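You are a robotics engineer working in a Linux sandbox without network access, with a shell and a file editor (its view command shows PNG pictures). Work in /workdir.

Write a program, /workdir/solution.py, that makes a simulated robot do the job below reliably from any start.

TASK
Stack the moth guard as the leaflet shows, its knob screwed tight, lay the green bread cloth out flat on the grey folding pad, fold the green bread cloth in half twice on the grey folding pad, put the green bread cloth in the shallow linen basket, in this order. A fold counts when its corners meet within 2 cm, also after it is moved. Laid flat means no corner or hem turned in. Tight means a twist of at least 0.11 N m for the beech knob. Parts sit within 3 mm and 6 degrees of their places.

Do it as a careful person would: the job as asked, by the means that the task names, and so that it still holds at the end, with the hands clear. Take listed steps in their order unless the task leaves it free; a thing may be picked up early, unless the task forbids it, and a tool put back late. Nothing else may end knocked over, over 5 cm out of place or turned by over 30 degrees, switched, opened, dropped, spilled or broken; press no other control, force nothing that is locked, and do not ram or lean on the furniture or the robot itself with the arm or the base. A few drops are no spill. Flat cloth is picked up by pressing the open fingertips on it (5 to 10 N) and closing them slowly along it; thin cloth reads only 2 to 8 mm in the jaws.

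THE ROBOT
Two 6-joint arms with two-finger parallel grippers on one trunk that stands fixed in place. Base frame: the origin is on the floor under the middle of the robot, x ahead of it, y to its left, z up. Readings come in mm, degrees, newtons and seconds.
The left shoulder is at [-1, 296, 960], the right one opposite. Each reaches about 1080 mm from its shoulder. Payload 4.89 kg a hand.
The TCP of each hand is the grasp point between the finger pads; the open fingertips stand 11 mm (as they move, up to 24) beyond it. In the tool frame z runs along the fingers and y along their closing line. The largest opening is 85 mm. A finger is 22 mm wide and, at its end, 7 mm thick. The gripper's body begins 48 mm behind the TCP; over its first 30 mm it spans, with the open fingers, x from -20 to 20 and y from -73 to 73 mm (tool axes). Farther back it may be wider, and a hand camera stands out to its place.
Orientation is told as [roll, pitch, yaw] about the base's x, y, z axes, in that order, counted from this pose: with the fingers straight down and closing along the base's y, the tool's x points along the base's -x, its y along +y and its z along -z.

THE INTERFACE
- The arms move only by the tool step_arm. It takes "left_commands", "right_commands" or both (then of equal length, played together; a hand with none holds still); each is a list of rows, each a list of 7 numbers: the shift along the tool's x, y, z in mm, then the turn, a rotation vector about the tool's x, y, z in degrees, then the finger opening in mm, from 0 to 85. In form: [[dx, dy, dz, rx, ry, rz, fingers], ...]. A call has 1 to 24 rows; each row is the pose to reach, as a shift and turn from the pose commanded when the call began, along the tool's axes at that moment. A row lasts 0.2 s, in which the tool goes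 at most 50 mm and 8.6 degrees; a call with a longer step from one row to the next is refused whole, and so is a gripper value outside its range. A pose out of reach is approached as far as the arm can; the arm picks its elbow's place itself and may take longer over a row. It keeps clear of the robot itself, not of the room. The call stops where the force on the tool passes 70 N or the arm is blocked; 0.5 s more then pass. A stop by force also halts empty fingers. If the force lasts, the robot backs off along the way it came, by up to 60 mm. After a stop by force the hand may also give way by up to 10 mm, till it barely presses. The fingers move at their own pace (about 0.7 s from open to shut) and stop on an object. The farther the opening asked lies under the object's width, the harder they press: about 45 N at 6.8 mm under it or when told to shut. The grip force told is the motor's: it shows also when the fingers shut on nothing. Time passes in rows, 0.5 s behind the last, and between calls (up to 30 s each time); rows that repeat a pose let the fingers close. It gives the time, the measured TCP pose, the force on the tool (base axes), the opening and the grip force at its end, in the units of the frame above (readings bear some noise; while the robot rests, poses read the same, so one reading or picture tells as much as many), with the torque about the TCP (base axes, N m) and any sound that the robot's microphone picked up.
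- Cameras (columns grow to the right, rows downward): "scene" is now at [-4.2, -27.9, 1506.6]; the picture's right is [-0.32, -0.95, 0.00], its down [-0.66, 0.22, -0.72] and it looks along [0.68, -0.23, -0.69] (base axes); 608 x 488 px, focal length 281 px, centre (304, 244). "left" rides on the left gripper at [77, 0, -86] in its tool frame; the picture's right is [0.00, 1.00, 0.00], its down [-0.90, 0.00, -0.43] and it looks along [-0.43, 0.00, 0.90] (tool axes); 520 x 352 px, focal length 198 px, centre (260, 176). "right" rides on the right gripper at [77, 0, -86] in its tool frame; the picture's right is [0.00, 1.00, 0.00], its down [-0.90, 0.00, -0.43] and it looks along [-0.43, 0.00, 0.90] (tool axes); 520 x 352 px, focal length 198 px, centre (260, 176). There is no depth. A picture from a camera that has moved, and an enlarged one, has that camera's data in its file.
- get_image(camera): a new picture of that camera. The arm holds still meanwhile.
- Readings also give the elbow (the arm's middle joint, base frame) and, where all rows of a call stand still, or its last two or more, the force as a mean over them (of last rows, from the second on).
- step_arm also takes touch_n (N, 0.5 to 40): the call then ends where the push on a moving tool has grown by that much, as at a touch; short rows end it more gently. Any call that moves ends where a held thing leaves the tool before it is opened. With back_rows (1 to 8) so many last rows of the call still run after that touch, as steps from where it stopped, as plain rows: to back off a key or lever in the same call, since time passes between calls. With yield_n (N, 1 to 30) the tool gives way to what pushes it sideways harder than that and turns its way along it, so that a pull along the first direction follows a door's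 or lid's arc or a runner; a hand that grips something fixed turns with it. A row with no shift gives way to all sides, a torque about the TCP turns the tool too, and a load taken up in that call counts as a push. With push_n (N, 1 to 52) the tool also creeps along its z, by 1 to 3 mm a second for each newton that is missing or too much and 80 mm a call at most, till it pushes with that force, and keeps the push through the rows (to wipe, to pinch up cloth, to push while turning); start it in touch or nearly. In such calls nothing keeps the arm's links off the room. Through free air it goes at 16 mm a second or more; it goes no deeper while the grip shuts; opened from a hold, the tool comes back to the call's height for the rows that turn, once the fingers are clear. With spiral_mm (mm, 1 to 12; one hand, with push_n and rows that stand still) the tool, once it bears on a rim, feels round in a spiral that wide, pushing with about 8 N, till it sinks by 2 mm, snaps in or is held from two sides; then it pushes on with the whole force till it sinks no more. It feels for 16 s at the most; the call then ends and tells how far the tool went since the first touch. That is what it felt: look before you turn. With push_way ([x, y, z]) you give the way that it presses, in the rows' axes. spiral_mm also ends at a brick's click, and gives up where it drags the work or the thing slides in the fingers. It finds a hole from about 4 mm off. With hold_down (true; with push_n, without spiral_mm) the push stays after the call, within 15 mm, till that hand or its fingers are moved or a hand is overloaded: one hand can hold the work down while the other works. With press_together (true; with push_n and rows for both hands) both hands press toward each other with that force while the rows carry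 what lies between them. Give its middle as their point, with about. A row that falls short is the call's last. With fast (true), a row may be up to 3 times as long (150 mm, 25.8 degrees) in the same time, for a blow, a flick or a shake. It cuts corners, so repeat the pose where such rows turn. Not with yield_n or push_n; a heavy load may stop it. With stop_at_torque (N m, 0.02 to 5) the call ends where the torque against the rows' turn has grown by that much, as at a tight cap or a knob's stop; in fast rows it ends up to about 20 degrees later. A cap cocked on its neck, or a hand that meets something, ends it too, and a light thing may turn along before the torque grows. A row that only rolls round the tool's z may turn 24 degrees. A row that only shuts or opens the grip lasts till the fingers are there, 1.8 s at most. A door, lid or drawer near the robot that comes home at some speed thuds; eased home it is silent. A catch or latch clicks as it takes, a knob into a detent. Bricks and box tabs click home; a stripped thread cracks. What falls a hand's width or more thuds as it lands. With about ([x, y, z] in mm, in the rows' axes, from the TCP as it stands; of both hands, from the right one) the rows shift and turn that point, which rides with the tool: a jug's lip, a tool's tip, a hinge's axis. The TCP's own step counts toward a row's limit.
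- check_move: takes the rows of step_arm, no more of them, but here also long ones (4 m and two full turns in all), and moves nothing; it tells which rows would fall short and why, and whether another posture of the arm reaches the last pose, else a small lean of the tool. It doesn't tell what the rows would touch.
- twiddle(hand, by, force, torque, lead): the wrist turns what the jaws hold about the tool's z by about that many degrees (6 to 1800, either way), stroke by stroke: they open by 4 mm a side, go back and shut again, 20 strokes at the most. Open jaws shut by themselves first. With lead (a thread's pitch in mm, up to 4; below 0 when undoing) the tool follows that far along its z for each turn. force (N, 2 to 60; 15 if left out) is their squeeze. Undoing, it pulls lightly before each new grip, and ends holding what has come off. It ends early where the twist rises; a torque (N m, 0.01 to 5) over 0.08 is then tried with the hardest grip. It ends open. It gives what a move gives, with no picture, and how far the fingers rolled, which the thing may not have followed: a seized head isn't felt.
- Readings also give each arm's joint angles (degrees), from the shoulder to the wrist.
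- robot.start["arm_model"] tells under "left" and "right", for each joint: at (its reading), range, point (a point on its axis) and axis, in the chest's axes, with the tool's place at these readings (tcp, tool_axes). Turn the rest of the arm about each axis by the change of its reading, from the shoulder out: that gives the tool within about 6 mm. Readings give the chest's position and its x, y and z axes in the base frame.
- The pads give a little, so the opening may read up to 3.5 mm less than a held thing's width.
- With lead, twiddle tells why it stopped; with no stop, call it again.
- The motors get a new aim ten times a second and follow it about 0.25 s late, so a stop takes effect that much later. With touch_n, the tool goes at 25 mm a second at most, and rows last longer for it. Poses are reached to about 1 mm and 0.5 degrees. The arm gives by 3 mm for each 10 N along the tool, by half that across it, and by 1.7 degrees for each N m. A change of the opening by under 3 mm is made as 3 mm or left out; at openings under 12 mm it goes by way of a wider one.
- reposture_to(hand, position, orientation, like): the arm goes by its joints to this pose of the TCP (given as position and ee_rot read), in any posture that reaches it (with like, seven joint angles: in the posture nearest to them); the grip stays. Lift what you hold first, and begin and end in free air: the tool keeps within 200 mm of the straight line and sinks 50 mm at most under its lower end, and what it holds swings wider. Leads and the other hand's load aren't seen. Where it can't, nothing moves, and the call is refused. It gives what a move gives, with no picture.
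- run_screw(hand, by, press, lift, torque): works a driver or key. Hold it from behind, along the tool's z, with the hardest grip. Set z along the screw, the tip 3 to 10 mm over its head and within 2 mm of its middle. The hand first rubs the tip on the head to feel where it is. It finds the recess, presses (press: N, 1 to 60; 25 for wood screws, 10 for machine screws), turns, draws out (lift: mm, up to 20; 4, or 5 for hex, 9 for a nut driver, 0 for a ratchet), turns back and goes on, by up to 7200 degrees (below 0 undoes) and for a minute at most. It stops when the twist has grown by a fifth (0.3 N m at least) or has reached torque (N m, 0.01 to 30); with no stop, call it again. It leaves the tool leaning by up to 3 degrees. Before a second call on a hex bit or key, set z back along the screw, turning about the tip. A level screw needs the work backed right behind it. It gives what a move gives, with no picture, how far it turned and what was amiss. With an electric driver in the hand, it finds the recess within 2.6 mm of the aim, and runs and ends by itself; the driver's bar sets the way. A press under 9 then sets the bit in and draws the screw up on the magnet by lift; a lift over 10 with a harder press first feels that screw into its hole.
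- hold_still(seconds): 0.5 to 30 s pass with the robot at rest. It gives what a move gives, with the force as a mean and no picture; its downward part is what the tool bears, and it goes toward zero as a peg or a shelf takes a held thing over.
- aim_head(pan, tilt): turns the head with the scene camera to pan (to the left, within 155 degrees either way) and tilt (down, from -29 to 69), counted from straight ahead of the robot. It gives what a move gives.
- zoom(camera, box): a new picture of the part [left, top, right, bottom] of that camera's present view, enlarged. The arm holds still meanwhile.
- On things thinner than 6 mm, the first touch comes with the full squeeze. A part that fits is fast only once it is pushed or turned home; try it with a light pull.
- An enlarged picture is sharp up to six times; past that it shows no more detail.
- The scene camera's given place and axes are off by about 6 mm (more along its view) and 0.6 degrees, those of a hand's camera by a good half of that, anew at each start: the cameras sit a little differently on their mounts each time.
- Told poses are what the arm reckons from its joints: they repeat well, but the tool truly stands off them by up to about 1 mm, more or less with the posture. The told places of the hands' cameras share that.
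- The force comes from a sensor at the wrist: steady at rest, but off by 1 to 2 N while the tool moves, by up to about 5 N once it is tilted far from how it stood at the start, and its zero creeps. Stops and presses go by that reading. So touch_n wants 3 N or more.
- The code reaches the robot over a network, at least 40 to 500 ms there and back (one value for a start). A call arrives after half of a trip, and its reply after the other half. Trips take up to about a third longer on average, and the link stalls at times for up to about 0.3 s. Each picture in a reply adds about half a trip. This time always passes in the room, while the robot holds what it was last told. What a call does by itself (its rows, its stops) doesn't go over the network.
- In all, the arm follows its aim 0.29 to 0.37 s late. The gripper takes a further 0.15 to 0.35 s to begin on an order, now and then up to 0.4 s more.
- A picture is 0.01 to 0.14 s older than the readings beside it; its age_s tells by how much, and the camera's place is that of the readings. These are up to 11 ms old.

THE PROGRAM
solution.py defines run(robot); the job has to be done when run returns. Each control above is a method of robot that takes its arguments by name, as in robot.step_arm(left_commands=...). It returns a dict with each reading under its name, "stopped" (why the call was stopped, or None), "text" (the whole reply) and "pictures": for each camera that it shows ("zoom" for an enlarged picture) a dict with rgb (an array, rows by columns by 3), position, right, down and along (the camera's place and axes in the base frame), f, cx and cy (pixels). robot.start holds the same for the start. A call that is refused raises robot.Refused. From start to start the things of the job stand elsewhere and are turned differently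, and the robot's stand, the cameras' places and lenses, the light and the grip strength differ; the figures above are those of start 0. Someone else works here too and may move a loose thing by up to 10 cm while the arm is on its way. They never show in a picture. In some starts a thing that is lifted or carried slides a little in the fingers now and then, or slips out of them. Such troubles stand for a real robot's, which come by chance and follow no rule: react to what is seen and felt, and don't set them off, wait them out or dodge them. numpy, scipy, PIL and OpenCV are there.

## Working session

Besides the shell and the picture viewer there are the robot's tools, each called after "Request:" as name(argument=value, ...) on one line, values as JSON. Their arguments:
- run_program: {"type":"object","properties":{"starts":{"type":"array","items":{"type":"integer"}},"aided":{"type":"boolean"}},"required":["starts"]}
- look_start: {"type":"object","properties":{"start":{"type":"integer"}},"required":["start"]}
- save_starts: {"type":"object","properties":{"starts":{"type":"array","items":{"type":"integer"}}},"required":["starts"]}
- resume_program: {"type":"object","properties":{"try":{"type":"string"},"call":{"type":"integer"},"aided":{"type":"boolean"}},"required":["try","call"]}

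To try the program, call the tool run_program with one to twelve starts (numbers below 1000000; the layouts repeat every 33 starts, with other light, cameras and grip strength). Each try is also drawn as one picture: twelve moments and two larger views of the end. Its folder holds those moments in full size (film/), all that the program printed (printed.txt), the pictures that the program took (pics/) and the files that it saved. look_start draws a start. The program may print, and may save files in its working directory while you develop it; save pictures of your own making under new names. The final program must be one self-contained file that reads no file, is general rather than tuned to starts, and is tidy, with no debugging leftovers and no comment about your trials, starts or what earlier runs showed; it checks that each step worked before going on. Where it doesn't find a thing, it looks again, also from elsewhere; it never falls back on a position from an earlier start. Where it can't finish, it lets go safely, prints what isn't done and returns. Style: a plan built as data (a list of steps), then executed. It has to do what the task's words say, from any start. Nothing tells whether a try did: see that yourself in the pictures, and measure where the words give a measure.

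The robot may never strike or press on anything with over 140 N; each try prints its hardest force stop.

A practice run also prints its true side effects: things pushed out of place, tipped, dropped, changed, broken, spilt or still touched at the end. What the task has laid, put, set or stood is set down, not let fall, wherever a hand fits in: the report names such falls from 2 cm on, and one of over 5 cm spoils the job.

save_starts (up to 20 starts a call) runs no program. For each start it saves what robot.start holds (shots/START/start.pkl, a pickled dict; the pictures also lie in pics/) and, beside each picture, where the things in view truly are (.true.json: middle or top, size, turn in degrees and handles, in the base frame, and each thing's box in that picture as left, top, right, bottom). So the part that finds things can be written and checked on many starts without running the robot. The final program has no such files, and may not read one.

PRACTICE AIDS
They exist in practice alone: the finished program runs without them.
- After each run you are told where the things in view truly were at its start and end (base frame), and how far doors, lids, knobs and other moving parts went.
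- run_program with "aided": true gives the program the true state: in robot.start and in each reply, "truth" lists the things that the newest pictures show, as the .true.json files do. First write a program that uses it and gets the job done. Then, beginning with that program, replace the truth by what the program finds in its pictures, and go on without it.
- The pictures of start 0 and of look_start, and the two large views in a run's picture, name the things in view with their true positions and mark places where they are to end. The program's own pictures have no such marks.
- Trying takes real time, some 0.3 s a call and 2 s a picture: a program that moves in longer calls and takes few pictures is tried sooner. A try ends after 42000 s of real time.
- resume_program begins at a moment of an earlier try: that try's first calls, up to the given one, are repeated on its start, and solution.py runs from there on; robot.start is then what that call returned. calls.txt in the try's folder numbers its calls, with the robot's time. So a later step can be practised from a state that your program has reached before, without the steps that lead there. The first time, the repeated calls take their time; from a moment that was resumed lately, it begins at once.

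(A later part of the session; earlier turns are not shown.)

View /workdir/view/a.png

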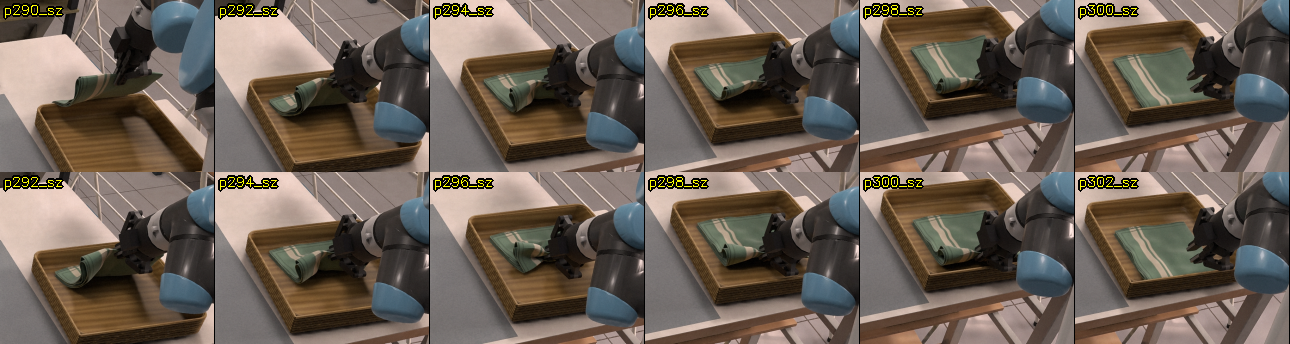

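```bash
cd /workdir && wc -l src/*.py exp/*.py && cat tools/dev.sh tools/final.sh tools/res.sh tools/logs.sh
```

```text
   337 src/a_base.py
   158 src/b_room.py
   226 src/c_see.py
   180 src/d_outline.py
    61 src/dev.py
   415 src/e_guard.py
   444 src/f_cloth.py
   120 src/g_fold.py
    50 src/h_plan.py
     4 exp/_room.py
    12 exp/all.py
    23 exp/c1.py
    59 exp/c2.py
    12 exp/cloth.py
    30 exp/common.py
    36 exp/e1.py
    34 exp/e2.py
    81 exp/e3.py
    80 exp/e4.py
    39 exp/f1.py
    18 exp/f2.py
    32 exp/f3.py
    18 exp/f4.py
    13 exp/f5.py
    62 exp/fc.py
   104 exp/g1.py
    15 exp/g2.py
    35 exp/g3.py
    23 exp/g4.py
    93 exp/log.py
    16 exp/mix.py
   190 exp/old_c_see.py
   355 exp/old_e_guard.py
   361 exp/old_f_cloth.py
   134 exp/old_g_fold.py
    18 exp/s1.py
    25 exp/s2.py
    46 exp/v1.py
  3959 total
#!/bin/bash
cd /workdir; tools/mk.sh src/a_base.py src/c_see.py src/d_outline.py src/b_room.py src/e_guard.py src/f_cloth.py src/g_fold.py src/h_plan.py src/dev.py exp/log.py "$@"; date
#!/bin/bash
cd /workdir; tools/mk.sh src/a_base.py src/c_see.py src/d_outline.py src/b_room.py src/e_guard.py src/f_cloth.py src/g_fold.py src/h_plan.py; date
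#!/bin/bash
# res.sh rundir call exp/X.py : dev build with the state of an earlier try; setup(robot) gives room, plan
cd /workdir; python3 - $1 $2 <<'P' > exp/_room.py
import sys
s=[l.split(' ',1)[1] for l in open(f'runs/{sys.argv[1]}/state.txt') if int(l.split(' ',1)[0])<=int(sys.argv[2])][-1]
print(f'''def setup(robot):
    _N[0]={sys.argv[2]}; b=Body(robot); room=Room(b); plan=make_plan(room)
    for o,d in zip((room,_G['G'],_G['C'],b),{s.strip()}): vars(o).update(d)
    return room,plan''')
P
tools/dev.sh exp/_room.py "${@:3}"
#!/bin/bash
# logs.sh NNN [pattern] : short logs (lines with a leading dot are detail; pattern selects instead)
cd /workdir; r=$1; date
for d in runs/${r}*; do echo -n "== ${d##*start} $(tail -1 $d/log.txt | cut -d']' -f1) "; if [ -n "$2" ]; then grep -E "$2" $d/log.txt; else grep -v "\] \.\|STOP\|took\| str " $d/log.txt; fi | sed 's/^\[ *[0-9]*|\([0-9]*\)|[0-9]*s\]/\1/; s/Could not [^:]*://; s/the //g; s/  */ /g' | cut -c1-${W:-60} | awk '{k=$0; sub(/^[0-9]+/,"",k); if(k!=p)print; p=k}' | paste -sd'|'; done
```

```bash
cd /workdir && cat src/a_base.py src/c_see.py
```

```text
import copy
import math
import random
from collections import namedtuple
from contextlib import suppress
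from functools import partial

import cv2
import numpy as np
from scipy import ndimage
from scipy.spatial.transform import Rotation

UP = np.array([0.0, 0.0, 1.0])
FINGERS_DOWN = np.diag([-1.0, 1.0, -1.0])
HANDS = ("left", "right")
SIDES = {"left": 1, "right": -1}
BASKET_HEIGHT = 46.0


class Miss(Exception):
    """An attempt at a step did not work out."""


class Slip(Miss):
    """What was between the fingers has left them."""


class Undone(Miss):
    """The result of the step before no longer holds."""


# ---------------------------------------------------------------- geometry

def unit(v):
    v = np.asarray(v, float)
    return v / max(np.linalg.norm(v), 1e-9)


def norm(v):
    return float(np.linalg.norm(v))


def at_height(p, z):
    return np.array([p[0], p[1], z], float)


def heading(deg):
    return np.array([math.cos(math.radians(deg)), math.sin(math.radians(deg)), 0.0])


def bearing(v):
    return math.degrees(math.atan2(v[1], v[0]))


def wrap(deg, period=360.0):
    return (deg + period / 2) % period - period / 2


def turn(axis, deg):
    return Rotation.from_rotvec(unit(axis) * deg, degrees=True).as_matrix()


def turn_vector(matrix):
    return Rotation.from_matrix(matrix).as_rotvec(degrees=True)


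def tool_axes(yaw, lean=0.0, toward=None):
    """Fingers down and turned by yaw, then leaned so that they point toward a bearing."""
    axes = turn(UP, yaw) @ FINGERS_DOWN
    if lean:
        axes = turn(np.cross(heading(yaw if toward is None else toward), UP), lean) @ axes
    return axes


def finger_length(opening):
    """How far the fingertips stand beyond the TCP."""
    return 24 - 13 * (opening / 85) ** 1.9


class Frame:
    """A level frame, turned by a yaw."""

    def __init__(self, centre, yaw):
        self.centre, self.yaw = centre, yaw
        self.x, self.y = heading(yaw), heading(yaw + 90)

    def at(self, x, y, z=0.0):
        return self.centre + x * self.x + y * self.y + z * UP

    def local(self, points):
        return (np.asarray(points)[..., :2] - self.centre[:2]) @ np.array([self.x[:2], self.y[:2]]).T


class Picture:
    """A camera picture with its pinhole model."""

    def __init__(self, data):
        self.rgb = np.ascontiguousarray(data["rgb"])
        self.position = np.array(data["position"], float)
        self.axes = np.array([unit(data[k]) for k in ("right", "down", "along")])
        self.f = float(data["f"])
        self.centre = np.array([data["cx"], data["cy"]], float) - 0.5
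        self.size = np.array(self.rgb.shape[1::-1])
        self.free = np.ones(self.rgb.shape[:2], bool)

    def pixel(self, points):
        local = (np.asarray(points, float) - self.position) @ self.axes.T
        return self.centre + self.f * local[..., :2] / np.maximum(local[..., 2:], 1e-3)

    def box(self, point, radius):
        """The part of the picture that shows a ball."""
        sight = unit(point - self.position)
        marks = self.pixel([point + s * radius * unit(np.cross(sight, a)) for a in self.axes[:2] for s in (1, -1)])
        size = self.size * np.clip((np.ptp(marks, axis=0) / self.size).max(), 1 / 6, 0.98)
        corner = np.clip((marks.min(0) + marks.max(0) - size) / 2, 0, self.size - size)
        return [round(float(v)) for v in (*corner, *(corner + size))]

    def hide_hand(self, p, axes, opening):
        """Marks the pixels that the camera's own gripper covers."""
        half, tip = opening / 2, finger_length(opening)
        blocks = [(12, [(half - 1, tip + 1), (half + 8, tip + 1), (half - 1, tip - 40), (half + 9, tip - 40)]),
                  (19, [(half + 2, tip - 24), (half + 16, tip - 24), (half - 6, tip - 44), (8, -56), (73, -56)]),
                  (20, [(0, -46), (40, -46), (0, -70), (73, -70)])]
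        covered = np.zeros(self.free.shape, np.uint8)
        for depth, outline in blocks:
            for side in (1, -1):
                corners = np.array([(x, side * y, z) for y, z in outline for x in (depth, -depth)])
                cv2.fillConvexPoly(covered, cv2.convexHull(self.pixel(p + corners @ axes.T).astype(np.int32)), 1)
        self.free = covered == 0


# ---------------------------------------------------------------- the arms

class Reach:
    """Inverse kinematics of one arm in the posture that it starts in."""

    def __init__(self, model, chest):
        point, axis = np.array(model["point"], float), np.array(model["axis"], float)
        self.base = point[0] + chest
        self.range = np.array(model["range"], float)
        across = unit(axis[1])
        flat = lambda v: v - across * (v @ across)
        self.upper, self.fore = norm(flat(point[3] - point[1])), norm(flat(point[4] - point[3]))
        self.offset = (point[5] - point[0]) @ across
        self.side = np.sign(self.offset)
        tcp, along = np.array(model["tcp"], float), np.array(model["tool_axes"], float)[2]
        self.hand = (tcp - point[5]) @ along
        self.wrist = abs((tcp - point[5]) @ unit(axis[5]))

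    def solve(self, p, axes):
        """The spare reach in mm and the joint angles, with the places of the wrist."""
        centre = p - self.hand * axes[:, 2]
        d = centre - self.base
        radius = max(norm(d[:2]), abs(self.offset) + 1)
        azimuth = bearing(d) - math.degrees(math.asin(self.offset / radius))
        out, across = heading(azimuth), heading(azimuth + 90)
        w = unit(np.cross(axes[:, 2], across))
        joint = centre - self.wrist * w
        x, z = (joint - self.base) @ out, joint[2] - self.base[2]
        span = math.hypot(x, z)
        cosine = (span ** 2 - self.upper ** 2 - self.fore ** 2) / (2 * self.upper * self.fore)
        elbow = math.acos(np.clip(cosine, -1, 1))
        inner = math.atan2(self.fore * math.sin(elbow), self.upper + self.fore * math.cos(elbow))
        shoulder = 90 - math.degrees(math.atan2(z, x) + inner)
        pitch = shoulder + math.degrees(elbow) + math.degrees(math.atan2(w[2], w @ out))
        roll = 90 - self.side * math.degrees(math.asin(np.clip(axes[:, 2] @ across, -1, 1)))
        spin = self.side * math.degrees(math.atan2(w @ axes[:, 1], -w @ axes[:, 0]))
        angles = np.array([self.side * azimuth, shoulder, 0, math.degrees(elbow), pitch, roll, spin])
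        return self.upper + self.fore - span, angles, centre, joint - self.offset * across

    def margin(self, p, axes):
        """How comfortably a pose is reached; below zero it is not."""
        spare, angles, _, _ = self.solve(np.asarray(p, float), axes)
        room = np.minimum(angles - self.range[:, 0], self.range[:, 1] - angles)[[0, 1, 4, 5, 6]]
        return min(spare - 6, 3 * (room.min() - 4), 3 * (66 - abs(angles[5] - 90)))

    def nearest(self, p, axes, spare=4):
        """The place, drawn toward the shoulder as far as it is out of reach."""
        return p + 1.3 * min(0, self.solve(p, axes)[0] - spare) * unit(at_height(p - self.base, 0))

    def between(self, start, end):
        """Poses on the straight line from one pose to another that turn the wrist within its range."""
        ends = []
        for p, axes in (start, end):
            a = self.solve(p, axes)[1]
            ends.append(np.radians([self.side * a[0], a[4] - a[1] - a[3], self.side * (90 - a[5]), self.side * a[6]]))
        count = math.ceil(np.abs(ends[1] - ends[0]).max() / math.radians(35))
        poses = []
        for t in np.arange(1, count) / max(count, 1):
            azimuth, pitch, roll, spin = ends[0] + t * (ends[1] - ends[0])
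            out = heading(math.degrees(azimuth))
            across = np.cross(UP, out)
            w = math.cos(pitch) * out + math.sin(pitch) * UP
            z = math.sin(roll) * across + math.cos(roll) * np.cross(across, w)
            x = -math.cos(spin) * w - math.sin(spin) * np.cross(z, w)
            p, axes = start[0] + t * (end[0] - start[0]), np.column_stack([x, np.cross(z, x), z])
            poses.append((self.nearest(p, axes, 20), axes))
        return poses + [end]

    def balls(self, p, axes, opening):
        """Balls (centre and radius) that cover the hand, its camera and the wrist."""
        tip, half = finger_length(opening), opening / 2
        hand = [(0, 0, -72, 30), (0, 0, -108, 40), (0, 0, -150, 41), (0, 0, -195, 43), (0, 0, -250, 52),
                (50, 0, -100, 13), (82, 0, -97, 22)]
        for s in (1, -1):
            hand += [(6, s * (half + 3), tip - 6, 6), (-6, s * (half + 3), tip - 6, 6), (0, s * half, tip - 20, 11),
                     (0, s * (half + 8), tip - 40, 14), (0, s * (0.7 * half + 22), -42, 20),
                     (0, s * (0.4 * half + 36), -62, 21)]
        hand = np.array(hand, float)
        _, angles, centre, joint = self.solve(p, axes)
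        across = self.offset * heading(self.side * angles[0] + 90)
        wrist = [(*(joint + t * across), 52) for t in (0, 0.5, 1)] + [(*(joint + across + centre) / 2, 44)]
        return np.vstack([np.column_stack([p + hand[:, :3] @ axes.T, hand[:, 3]]), wrist])


class Body:
    """The robot's controls in terms of poses in the base frame."""

    def __init__(self, robot):
        self.robot = robot
        self.state = dict(robot.start)
        chest = np.array(self.state["chest position"], float)
        self.reach = {h: Reach(self.state["arm_model"][h], chest) for h in HANDS}
        self.aim = {h: self.pose(h) for h in HANDS}
        self.opening = {h: min(85.0, self.width(h)) for h in HANDS}
        self.first = {h: (Picture(robot.start["pictures"][h]), self.pose(h), self.width(h)) for h in HANDS}
        self.camera_offset = {h: np.zeros(3) for h in HANDS}
        self.scene = Picture(robot.start["pictures"]["scene"])

    def pose(self, hand):
        angles = self.state[hand + "_ee_rot"]
        axes = Rotation.from_euler("xyz", angles, degrees=True).as_matrix() @ FINGERS_DOWN
        return np.array(self.state[hand + "_position"], float), axes

    def width(self, hand):
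        return float(self.state[hand + "_grip_width"])

    def force(self, hand):
        return np.array(self.state[hand + "_wrist_force"], float)

    def call(self, name, **arguments):
        try:
            reply = getattr(self.robot, name)(**{key: value for key, value in arguments.items() if value is not None})
        except self.robot.Refused as refusal:
            raise Miss(f"{name} was refused: {refusal}") from None
        self.state.update(reply)
        return reply

    def commands(self, poses):
        """Rows for the robot; poses maps a hand to its rows (position, axes, opening)."""
        commands = {}
        for hand, rows in poses.items():
            p0, axes0 = self.aim[hand]
            commands[hand + "_commands"] = [
                [round(float(v), 3) for v in (*(axes0.T @ (p - p0)), *turn_vector(axes0.T @ axes), opening)]
                for p, axes, opening in rows]
        return commands

    def reaches(self, hand, way):
        """Whether the robot reckons that a hand gets through some waypoints."""
        return f"{hand} hand would fall short" not in self.call("check_move", **self.commands({hand: way}))

    def play(self, poses, **options):
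        """Moves through rows in one call."""
        reply = self.call("step_arm", **self.commands(poses), **options)
        bent = reply["stopped"] or any(k in options for k in ("push_n", "yield_n"))
        for hand, rows in poses.items():
            p, axes, self.opening[hand] = rows[-1]
            here, facing = self.pose(hand)
            astray = norm(here - p) > 3 or norm(turn_vector(facing.T @ axes)) > 2
            self.aim[hand] = (here, facing) if bent or astray else (np.array(p, float), axes)
        if reply["stopped"] and "asked" not in reply["stopped"]:
            raise (Slip if "left the tool" in reply["stopped"] else Miss)(reply["stopped"])
        return reply

    def travel(self, ways, pace=42.0, **options):
        """Moves hands together through waypoints (position, axes, opening); None keeps a value."""
        last = {h: (*self.aim[h], self.opening[h]) for h in ways}
        rows = {h: [] for h in ways}
        for leg in range(max(map(len, ways.values()))):
            goal = {h: tuple(old if new is None else new for old, new in zip(last[h], way[min(leg, len(way) - 1)]))
                    for h, way in ways.items()}
            swing = {h: turn_vector(last[h][1].T @ goal[h][1]) for h in ways}
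            count = 1
            for h in ways:
                shift = norm(goal[h][0] - last[h][0])
                spin = 22 if shift < 1e-3 and norm(swing[h][:2]) < 1e-3 else 8
                count = max(count, math.ceil(max(shift / pace, norm(swing[h]) / spin) - 1e-6))
            for h in ways:
                for t in np.arange(1, count + 1) / count:
                    rows[h].append((last[h][0] + t * (goal[h][0] - last[h][0]),
                                    last[h][1] @ Rotation.from_rotvec(t * swing[h], degrees=True).as_matrix(),
                                    goal[h][2]))
            last = goal
        total = len(next(iter(rows.values())))
        chunk = math.ceil(total / math.ceil(total / 24))
        for first in range(0, total, chunk):
            reply = self.play({h: r[first:first + chunk] for h, r in rows.items()}, **options)
            if reply["stopped"]:
                break
            if any(norm(self.pose(h)[0] - r[first:first + chunk][-1][0]) > 20 for h, r in rows.items()):
                raise Miss("a hand did not reach its place")
        return reply

    def route(self, hand, stops):
        """Waypoints through the stops (position, axes, opening) that keep the wrist within its range."""
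        way, last = [], self.aim[hand]
        for p, axes, opening in stops:
            goal = (last[0] if p is None else p, last[1] if axes is None else axes)
            way += [(*pose, opening) for pose in self.reach[hand].between(last, goal)]
            last = goal
        return way

    def go(self, hand, p=None, axes=None, opening=None, **options):
        return self.travel({hand: self.route(hand, [(p, axes, opening)])}, **options)

    def camera(self, hand, pose):
        """Where a hand's camera is, and its axes, with the tool at a pose."""
        picture, (p, axes), _ = self.first[hand]
        change = pose[1] @ axes.T
        return pose[0] + change @ (picture.position - p) + pose[1] @ self.camera_offset[hand], picture.axes @ change.T

    def look(self, camera, point=None, radius=None):
        """A new picture, enlarged round a point if one is given."""
        whole = self.scene
        if camera in HANDS:
            p, axes = self.pose(camera)
            whole = copy.copy(self.first[camera][0])
            whole.position, whole.axes = self.camera(camera, (p, axes))
        if point is None:
            picture = Picture(self.call("get_image", camera=camera)["pictures"][camera])
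        else:
            picture = Picture(self.call("zoom", camera=camera, box=whole.box(point, radius))["pictures"]["zoom"])
        if camera in HANDS:
            picture.position += axes @ self.camera_offset[camera]
            picture.hide_hand(p, axes, self.width(camera))
        return picture


# ---------------------------------------------------------------- seeing

PAD_EDGE_BIAS = np.array([-0.3, 0.0, -1.4])


def log_colours(rgb, blur=0.7):
    """Brightness, green over red and green over blue, all as logarithms."""
    logs = np.log(cv2.GaussianBlur(rgb.astype(np.float32), (0, 0), blur) + 6)
    return logs.mean(-1), logs[..., 1] - logs[..., 0], logs[..., 1] - logs[..., 2]


def disc(radius):
    return cv2.getStructuringElement(cv2.MORPH_ELLIPSE, (2 * int(radius) + 1,) * 2)


def opened(mask, radius):
    return cv2.morphologyEx(mask.astype(np.uint8), cv2.MORPH_OPEN, disc(radius)) > 0


def closed(mask, radius):
    return cv2.morphologyEx(mask.astype(np.uint8), cv2.MORPH_CLOSE, disc(radius)) > 0


def largest(mask):
    labels, count = ndimage.label(mask)
    return labels == 1 + np.argmax(np.bincount(labels.ravel())[1:]) if count else mask


def sample(image, pixels):
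    return ndimage.map_coordinates(image, [pixels[..., 1], pixels[..., 0]], order=1, mode="nearest")


def left_of(v):
    return np.stack([-v[..., 1], v[..., 0]], -1)


def blurred(image, sigma):
    return cv2.GaussianBlur(np.asarray(image, np.float32), (0, 0), sigma)


def slopes(image, sigma):
    """The steps of an image along its columns and rows, scaled so that an edge gives its height."""
    down, across = np.gradient(blurred(image, sigma))
    return 2.5 * sigma * across, 2.5 * sigma * down


def tint(rgb, name):
    """How strongly each pixel has a colour."""
    light, over_red, over_blue = log_colours(rgb)
    return {"red": -over_red + 0.6 * np.minimum(over_blue, 0), "purple": -over_blue - 0.4 * np.maximum(over_red, 0),
            "yellow": over_blue - over_red / 2, "brown": over_blue / 2 - over_red, "grey": 2 * over_red - over_blue - light,
            "green": np.minimum(over_red + 0.45 * over_blue, 2 * over_blue + 0.45 * over_red + 0.1),
            "slate": -np.log(blurred(rgb.max(-1), 0.7) + 6)}[name]


class Plan:
    """One or several pictures redrawn on a level plane; columns run along x, rows along y."""

    def __init__(self, pictures, centre, half, cell=1.0):
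        self.origin, self.z, self.cell = np.array(centre[:2], float) - half, centre[2], cell
        steps = np.arange(0, 2 * half + cell / 2, cell)
        self.xy = np.stack(np.meshgrid(steps, steps), -1) + self.origin
        colours, weights = [], []
        for picture in pictures if isinstance(pictures, list) else [pictures]:
            pixels = picture.pixel(np.dstack([self.xy, np.full(self.xy.shape[:2], self.z)])).astype(np.float32)
            coarse = 0.4 * cell * picture.f / norm(picture.position - centre)
            rgb = cv2.GaussianBlur(picture.rgb, (0, 0), coarse) if coarse > 0.6 else picture.rgb
            depth = cv2.distanceTransform(np.pad(picture.free, 1).astype(np.uint8), cv2.DIST_L2, 3)[1:-1, 1:-1]
            colours.append(cv2.remap(rgb, pixels, None, cv2.INTER_CUBIC, borderMode=cv2.BORDER_REPLICATE))
            weights.append(cv2.remap(depth, pixels, None, cv2.INTER_NEAREST)[..., None].astype(float) ** 8 + 1e-3)
        self.rgb = np.rint(sum(c * w for c, w in zip(colours, weights)) / sum(weights)).astype(np.uint8)
        self.seen = sum(weights)[..., 0] > 0.1

    def point(self, row, column):
        return np.array([*(self.origin + self.cell * np.array([column, row])), self.z])


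def table_height(pictures, centre, heights):
    """The height of the level plane on which the pictures agree best."""
    scores = []
    for z in heights:
        plans = [Plan(picture, at_height(centre, z), 480, 5.0) for picture in pictures]
        edges = []
        for plan in plans:
            steps = np.dstack([s for channel in log_colours(plan.rgb) for s in slopes(channel, 1.5)])
            inside = ndimage.binary_erosion(plan.seen, iterations=4)[..., None]
            edges.append(inside * steps / (np.linalg.norm(steps, axis=-1, keepdims=True) + 0.15))
        scores.append(sum((a * b).sum() for k, a in enumerate(edges) for b in edges[:k]))
    return float(heights[np.argmax(scores)])


class Square(Frame):
    """A square on the table that has more of a colour than what is round it."""

    def __init__(self, picture, near, within, sides, colour):
        plan = Plan(picture, near, within + 0.72 * sides[1], 3.0)
        image, size = tint(plan.rgb, colour), len(plan.rgb)
        inside = ndimage.binary_erosion(plan.seen, iterations=3).astype(np.float32)
        allowed = np.linalg.norm(plan.xy - near[:2], axis=-1) < within
        self.score = -1.0
        for yaw in np.arange(-45, 45, 1.0):
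            spin = cv2.getRotationMatrix2D(((size - 1) / 2,) * 2, yaw, 1)
            dx, dy = slopes(cv2.warpAffine(image, spin, (size, size), borderMode=cv2.BORDER_REPLICATE), 1.0)
            weight = cv2.warpAffine(inside, spin, (size, size)) / (np.hypot(dx, dy) + 0.15)
            for half in range(int(sides[0] / 6), int(sides[1] / 6) + 1):
                ends, flanks = cv2.blur(dx * weight, (1, 2 * half + 1)), cv2.blur(dy * weight, (2 * half + 1, 1))
                score = (np.roll(ends, half, 1) - np.roll(ends, -half, 1)
                         + np.roll(flanks, half, 0) - np.roll(flanks, -half, 0)) * allowed / 4
                row, column = np.unravel_index(np.argmax(score), score.shape)
                if score[row, column] > self.score:
                    self.score, self.yaw, self.half = float(score[row, column]), yaw, 3.0 * half
                    self.centre = plan.point(*(cv2.invertAffineTransform(spin) @ [column, row, 1])[::-1])
        super().__init__(self.centre, self.yaw)


def edge_field(plan):
    """The directions of all edges as complex numbers of twice their angle, whichever side is the brighter."""
    steps = [dx + 1j * dy for dx, dy in (slopes(channel, 1.1) for channel in log_colours(plan.rgb))]
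    return sum(s * s for s in steps) / (sum(np.abs(s) ** 2 for s in steps) + 0.07 ** 2)


def agreement(plan, field, kernel):
    field = field * ndimage.binary_erosion(plan.seen, iterations=2)
    return sum(cv2.filter2D(part(field).astype(np.float32), -1, part(kernel).astype(np.float32))
               for part in (np.real, np.imag))


def round_things(picture, near, within, cell, radii, colour):
    """Circles on a level plane as (score, centre, radius), the plainest first; any edge counts without a colour."""
    plan = Plan(picture, near, within + radii[1] + 4 * cell, cell)
    if colour:
        dx, dy = slopes(tint(plan.rgb, colour), 1.3)
        field, order = -(dx + 1j * dy) / (np.hypot(dx, dy) + 0.1), 1
    else:
        field, order = edge_field(plan), 2
    sizes, scores = np.arange(radii[0], radii[1] + 0.01, 0.7 * cell), []
    for radius in sizes / cell:
        span = np.arange(-int(radius) - 2, int(radius) + 3)
        offset = span + 1j * span[:, None]
        rim = np.maximum(0, 1 - np.abs(np.abs(offset) - radius))
        scores.append(agreement(plan, field, rim / rim.sum() * np.exp(1j * order * np.angle(offset))))
    best, which = np.max(scores, 0), np.argmax(scores, 0)
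    peaks = (best == ndimage.maximum_filter(best, int(2.4 * radii[0] / cell) | 1)) & (best > 0.2)
    found = []
    for row, column in np.argwhere(peaks & (np.linalg.norm(plan.xy - near[:2], axis=-1) < within)):
        fine = [(a - c) / (2 * (a - 2 * b + c) - 1e-9)
                for a, b, c in (best[row - 1:row + 2, column], best[row, column - 1:column + 2])]
        found.append((float(best[row, column]), plan.point(row + fine[0], column + fine[1]), sizes[which[row, column]]))
    return sorted(found, key=lambda circle: -circle[0])


def turned_thing(picture, near, profile, tipped):
    """Fits the outline of a turned piece with a profile of (height, radius) that stands upright or, less likely, lies
    tipped by an angle; gives the score, its middle and its axis."""
    plan, sight = Plan(picture, near, 42, 0.5), (near - picture.position) / (near - picture.position)[2]
    field, fits = edge_field(plan), []
    for lie in [np.eye(3)] + [turn(heading(way), tipped) for way in range(0, 360, 8)]:
        axis, spokes = lie @ UP, np.array([lie @ heading(way) for way in range(0, 360, 12)])
        rims = np.array([height * axis + radius * spokes for height, radius in profile])
        rims = np.rint((rims - rims[..., 2:] * sight)[..., :2] / plan.cell).astype(np.int32) + 48
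        shape = np.zeros((97, 97), np.uint8)
        for pair in zip(rims, rims[1:]):
            cv2.fillConvexPoly(shape, cv2.convexHull(np.vstack(pair)), 1)
        if axis @ sight > 0.6:
            cv2.fillConvexPoly(shape, cv2.convexHull(rims[-1]), 2)
        dx, dy = slopes(shape, 1.0)
        score = agreement(plan, field, (dx + 1j * dy) ** 2 / (dx ** 2 + dy ** 2).sum()) + 0.2 * axis[2]
        fits.append((float(score.max()), plan.point(*np.unravel_index(np.argmax(score), score.shape)), axis))
    return max(fits, key=lambda fit: fit[0])


def camera_offset(views):
    """How far a hand's camera sits off its told place, in tool axes, from the edges of the dark finger pads."""
    edges = []
    for picture, (p, axes), width in views:
        light, tip = log_colours(picture.rgb)[0], finger_length(width)
        marks = []
        for side in (1, -1):
            y = side * width / 2
            marks += [((x, y, tip), (0, -side, 0)) for x in np.linspace(-10, 10, 12)]
            marks += [((-11, y, tip - back), (0, -side, 0)) for back in np.linspace(2, 22, 12)]
            marks += [((11, y + side * out, tip), (0, 0, 1.3)) for out in np.linspace(0.5, 5, 10)]
        points, outward = np.array(marks).transpose(1, 0, 2)
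        edges.append((picture, light, axes, p + points @ axes.T, outward @ axes.T))
    best = np.zeros(3)
    for span, count in ((14.0, 29), (1.5, 16)):
        steps = np.linspace(-span, span, count)
        offsets = best + np.stack(np.meshgrid(steps, steps, steps), -1).reshape(-1, 3)
        score = 0
        for picture, light, axes, points, outward in edges:
            moved = points - (offsets @ axes.T)[:, None]
            outside, inside = (np.exp(sample(light, picture.pixel(moved + s * outward))) for s in (0.5, -0.5))
            score = score + np.tanh((outside - inside) / 70).reshape(len(offsets), 2, -1).mean(2)
        best = offsets[np.argmax(score.min(1) + score.mean(1))]
    return best + PAD_EDGE_BIAS


def upright_rod(pictures, near, heights, radius):
    """Where a thin upright rod stands, from its two edges in pictures from different sides; and how plain it is."""
    steps = np.arange(-14, 14, 0.2)
    places = np.stack(np.meshgrid(steps, steps), -1) + near[:2]
    across, scores = np.arange(-26, 26, 0.1), []
    for picture in pictures:
        sight = near[:2] - picture.position[:2]
        side = np.r_[left_of(unit(sight)), 0]
        pixels = picture.pixel(at_height(near, 0) + across[:, None] * side + np.linspace(*heights, 40)[:, None, None] * UP)
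        step = np.linalg.norm([slopes(sample(c, pixels), 2.5)[0] for c in log_colours(picture.rgb)], axis=0)
        edge = (step / (step + 0.2)).mean(0)
        reach = places - picture.position[:2]
        scale = norm(sight) / (reach @ unit(sight))
        edges = [np.interp((reach @ side[:2] + s * radius) * scale, across, edge) for s in (1, -1)]
        beyond = [np.interp((reach @ side[:2] + s * (radius + 1.3)) * scale, across, edge) for s in (1, -1)]
        scores.append(0.6 * np.min(edges, 0) + 0.4 * np.mean(edges, 0) - 0.6 * np.max(beyond, 0))
    best = np.unravel_index(np.argmax(np.sum(scores, 0)), places.shape[:2])
    return at_height(places[best], near[2]), min(score[best] for score in scores)


def rod_stub(pictures, near):
    """Where the rod stands out of a cedar ring, as the spot that is red in none of the pictures; and how plain it is."""
    plans = [Plan(picture, near, 14, 0.2) for picture in pictures]
    reds = [tint(plan.rgb, "red") for plan in plans]
    grey = np.min([np.clip(np.percentile(red, 60) - red - 0.12, 0, 0.2) for red in reds], 0)
    spot = (blurred(grey, 9) - blurred(grey, 30)) * (np.linalg.norm(plans[0].xy - near[:2], axis=-1) < 12)
    return plans[0].point(*np.unravel_index(np.argmax(spot), spot.shape)), spot.max() / 0.2
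```

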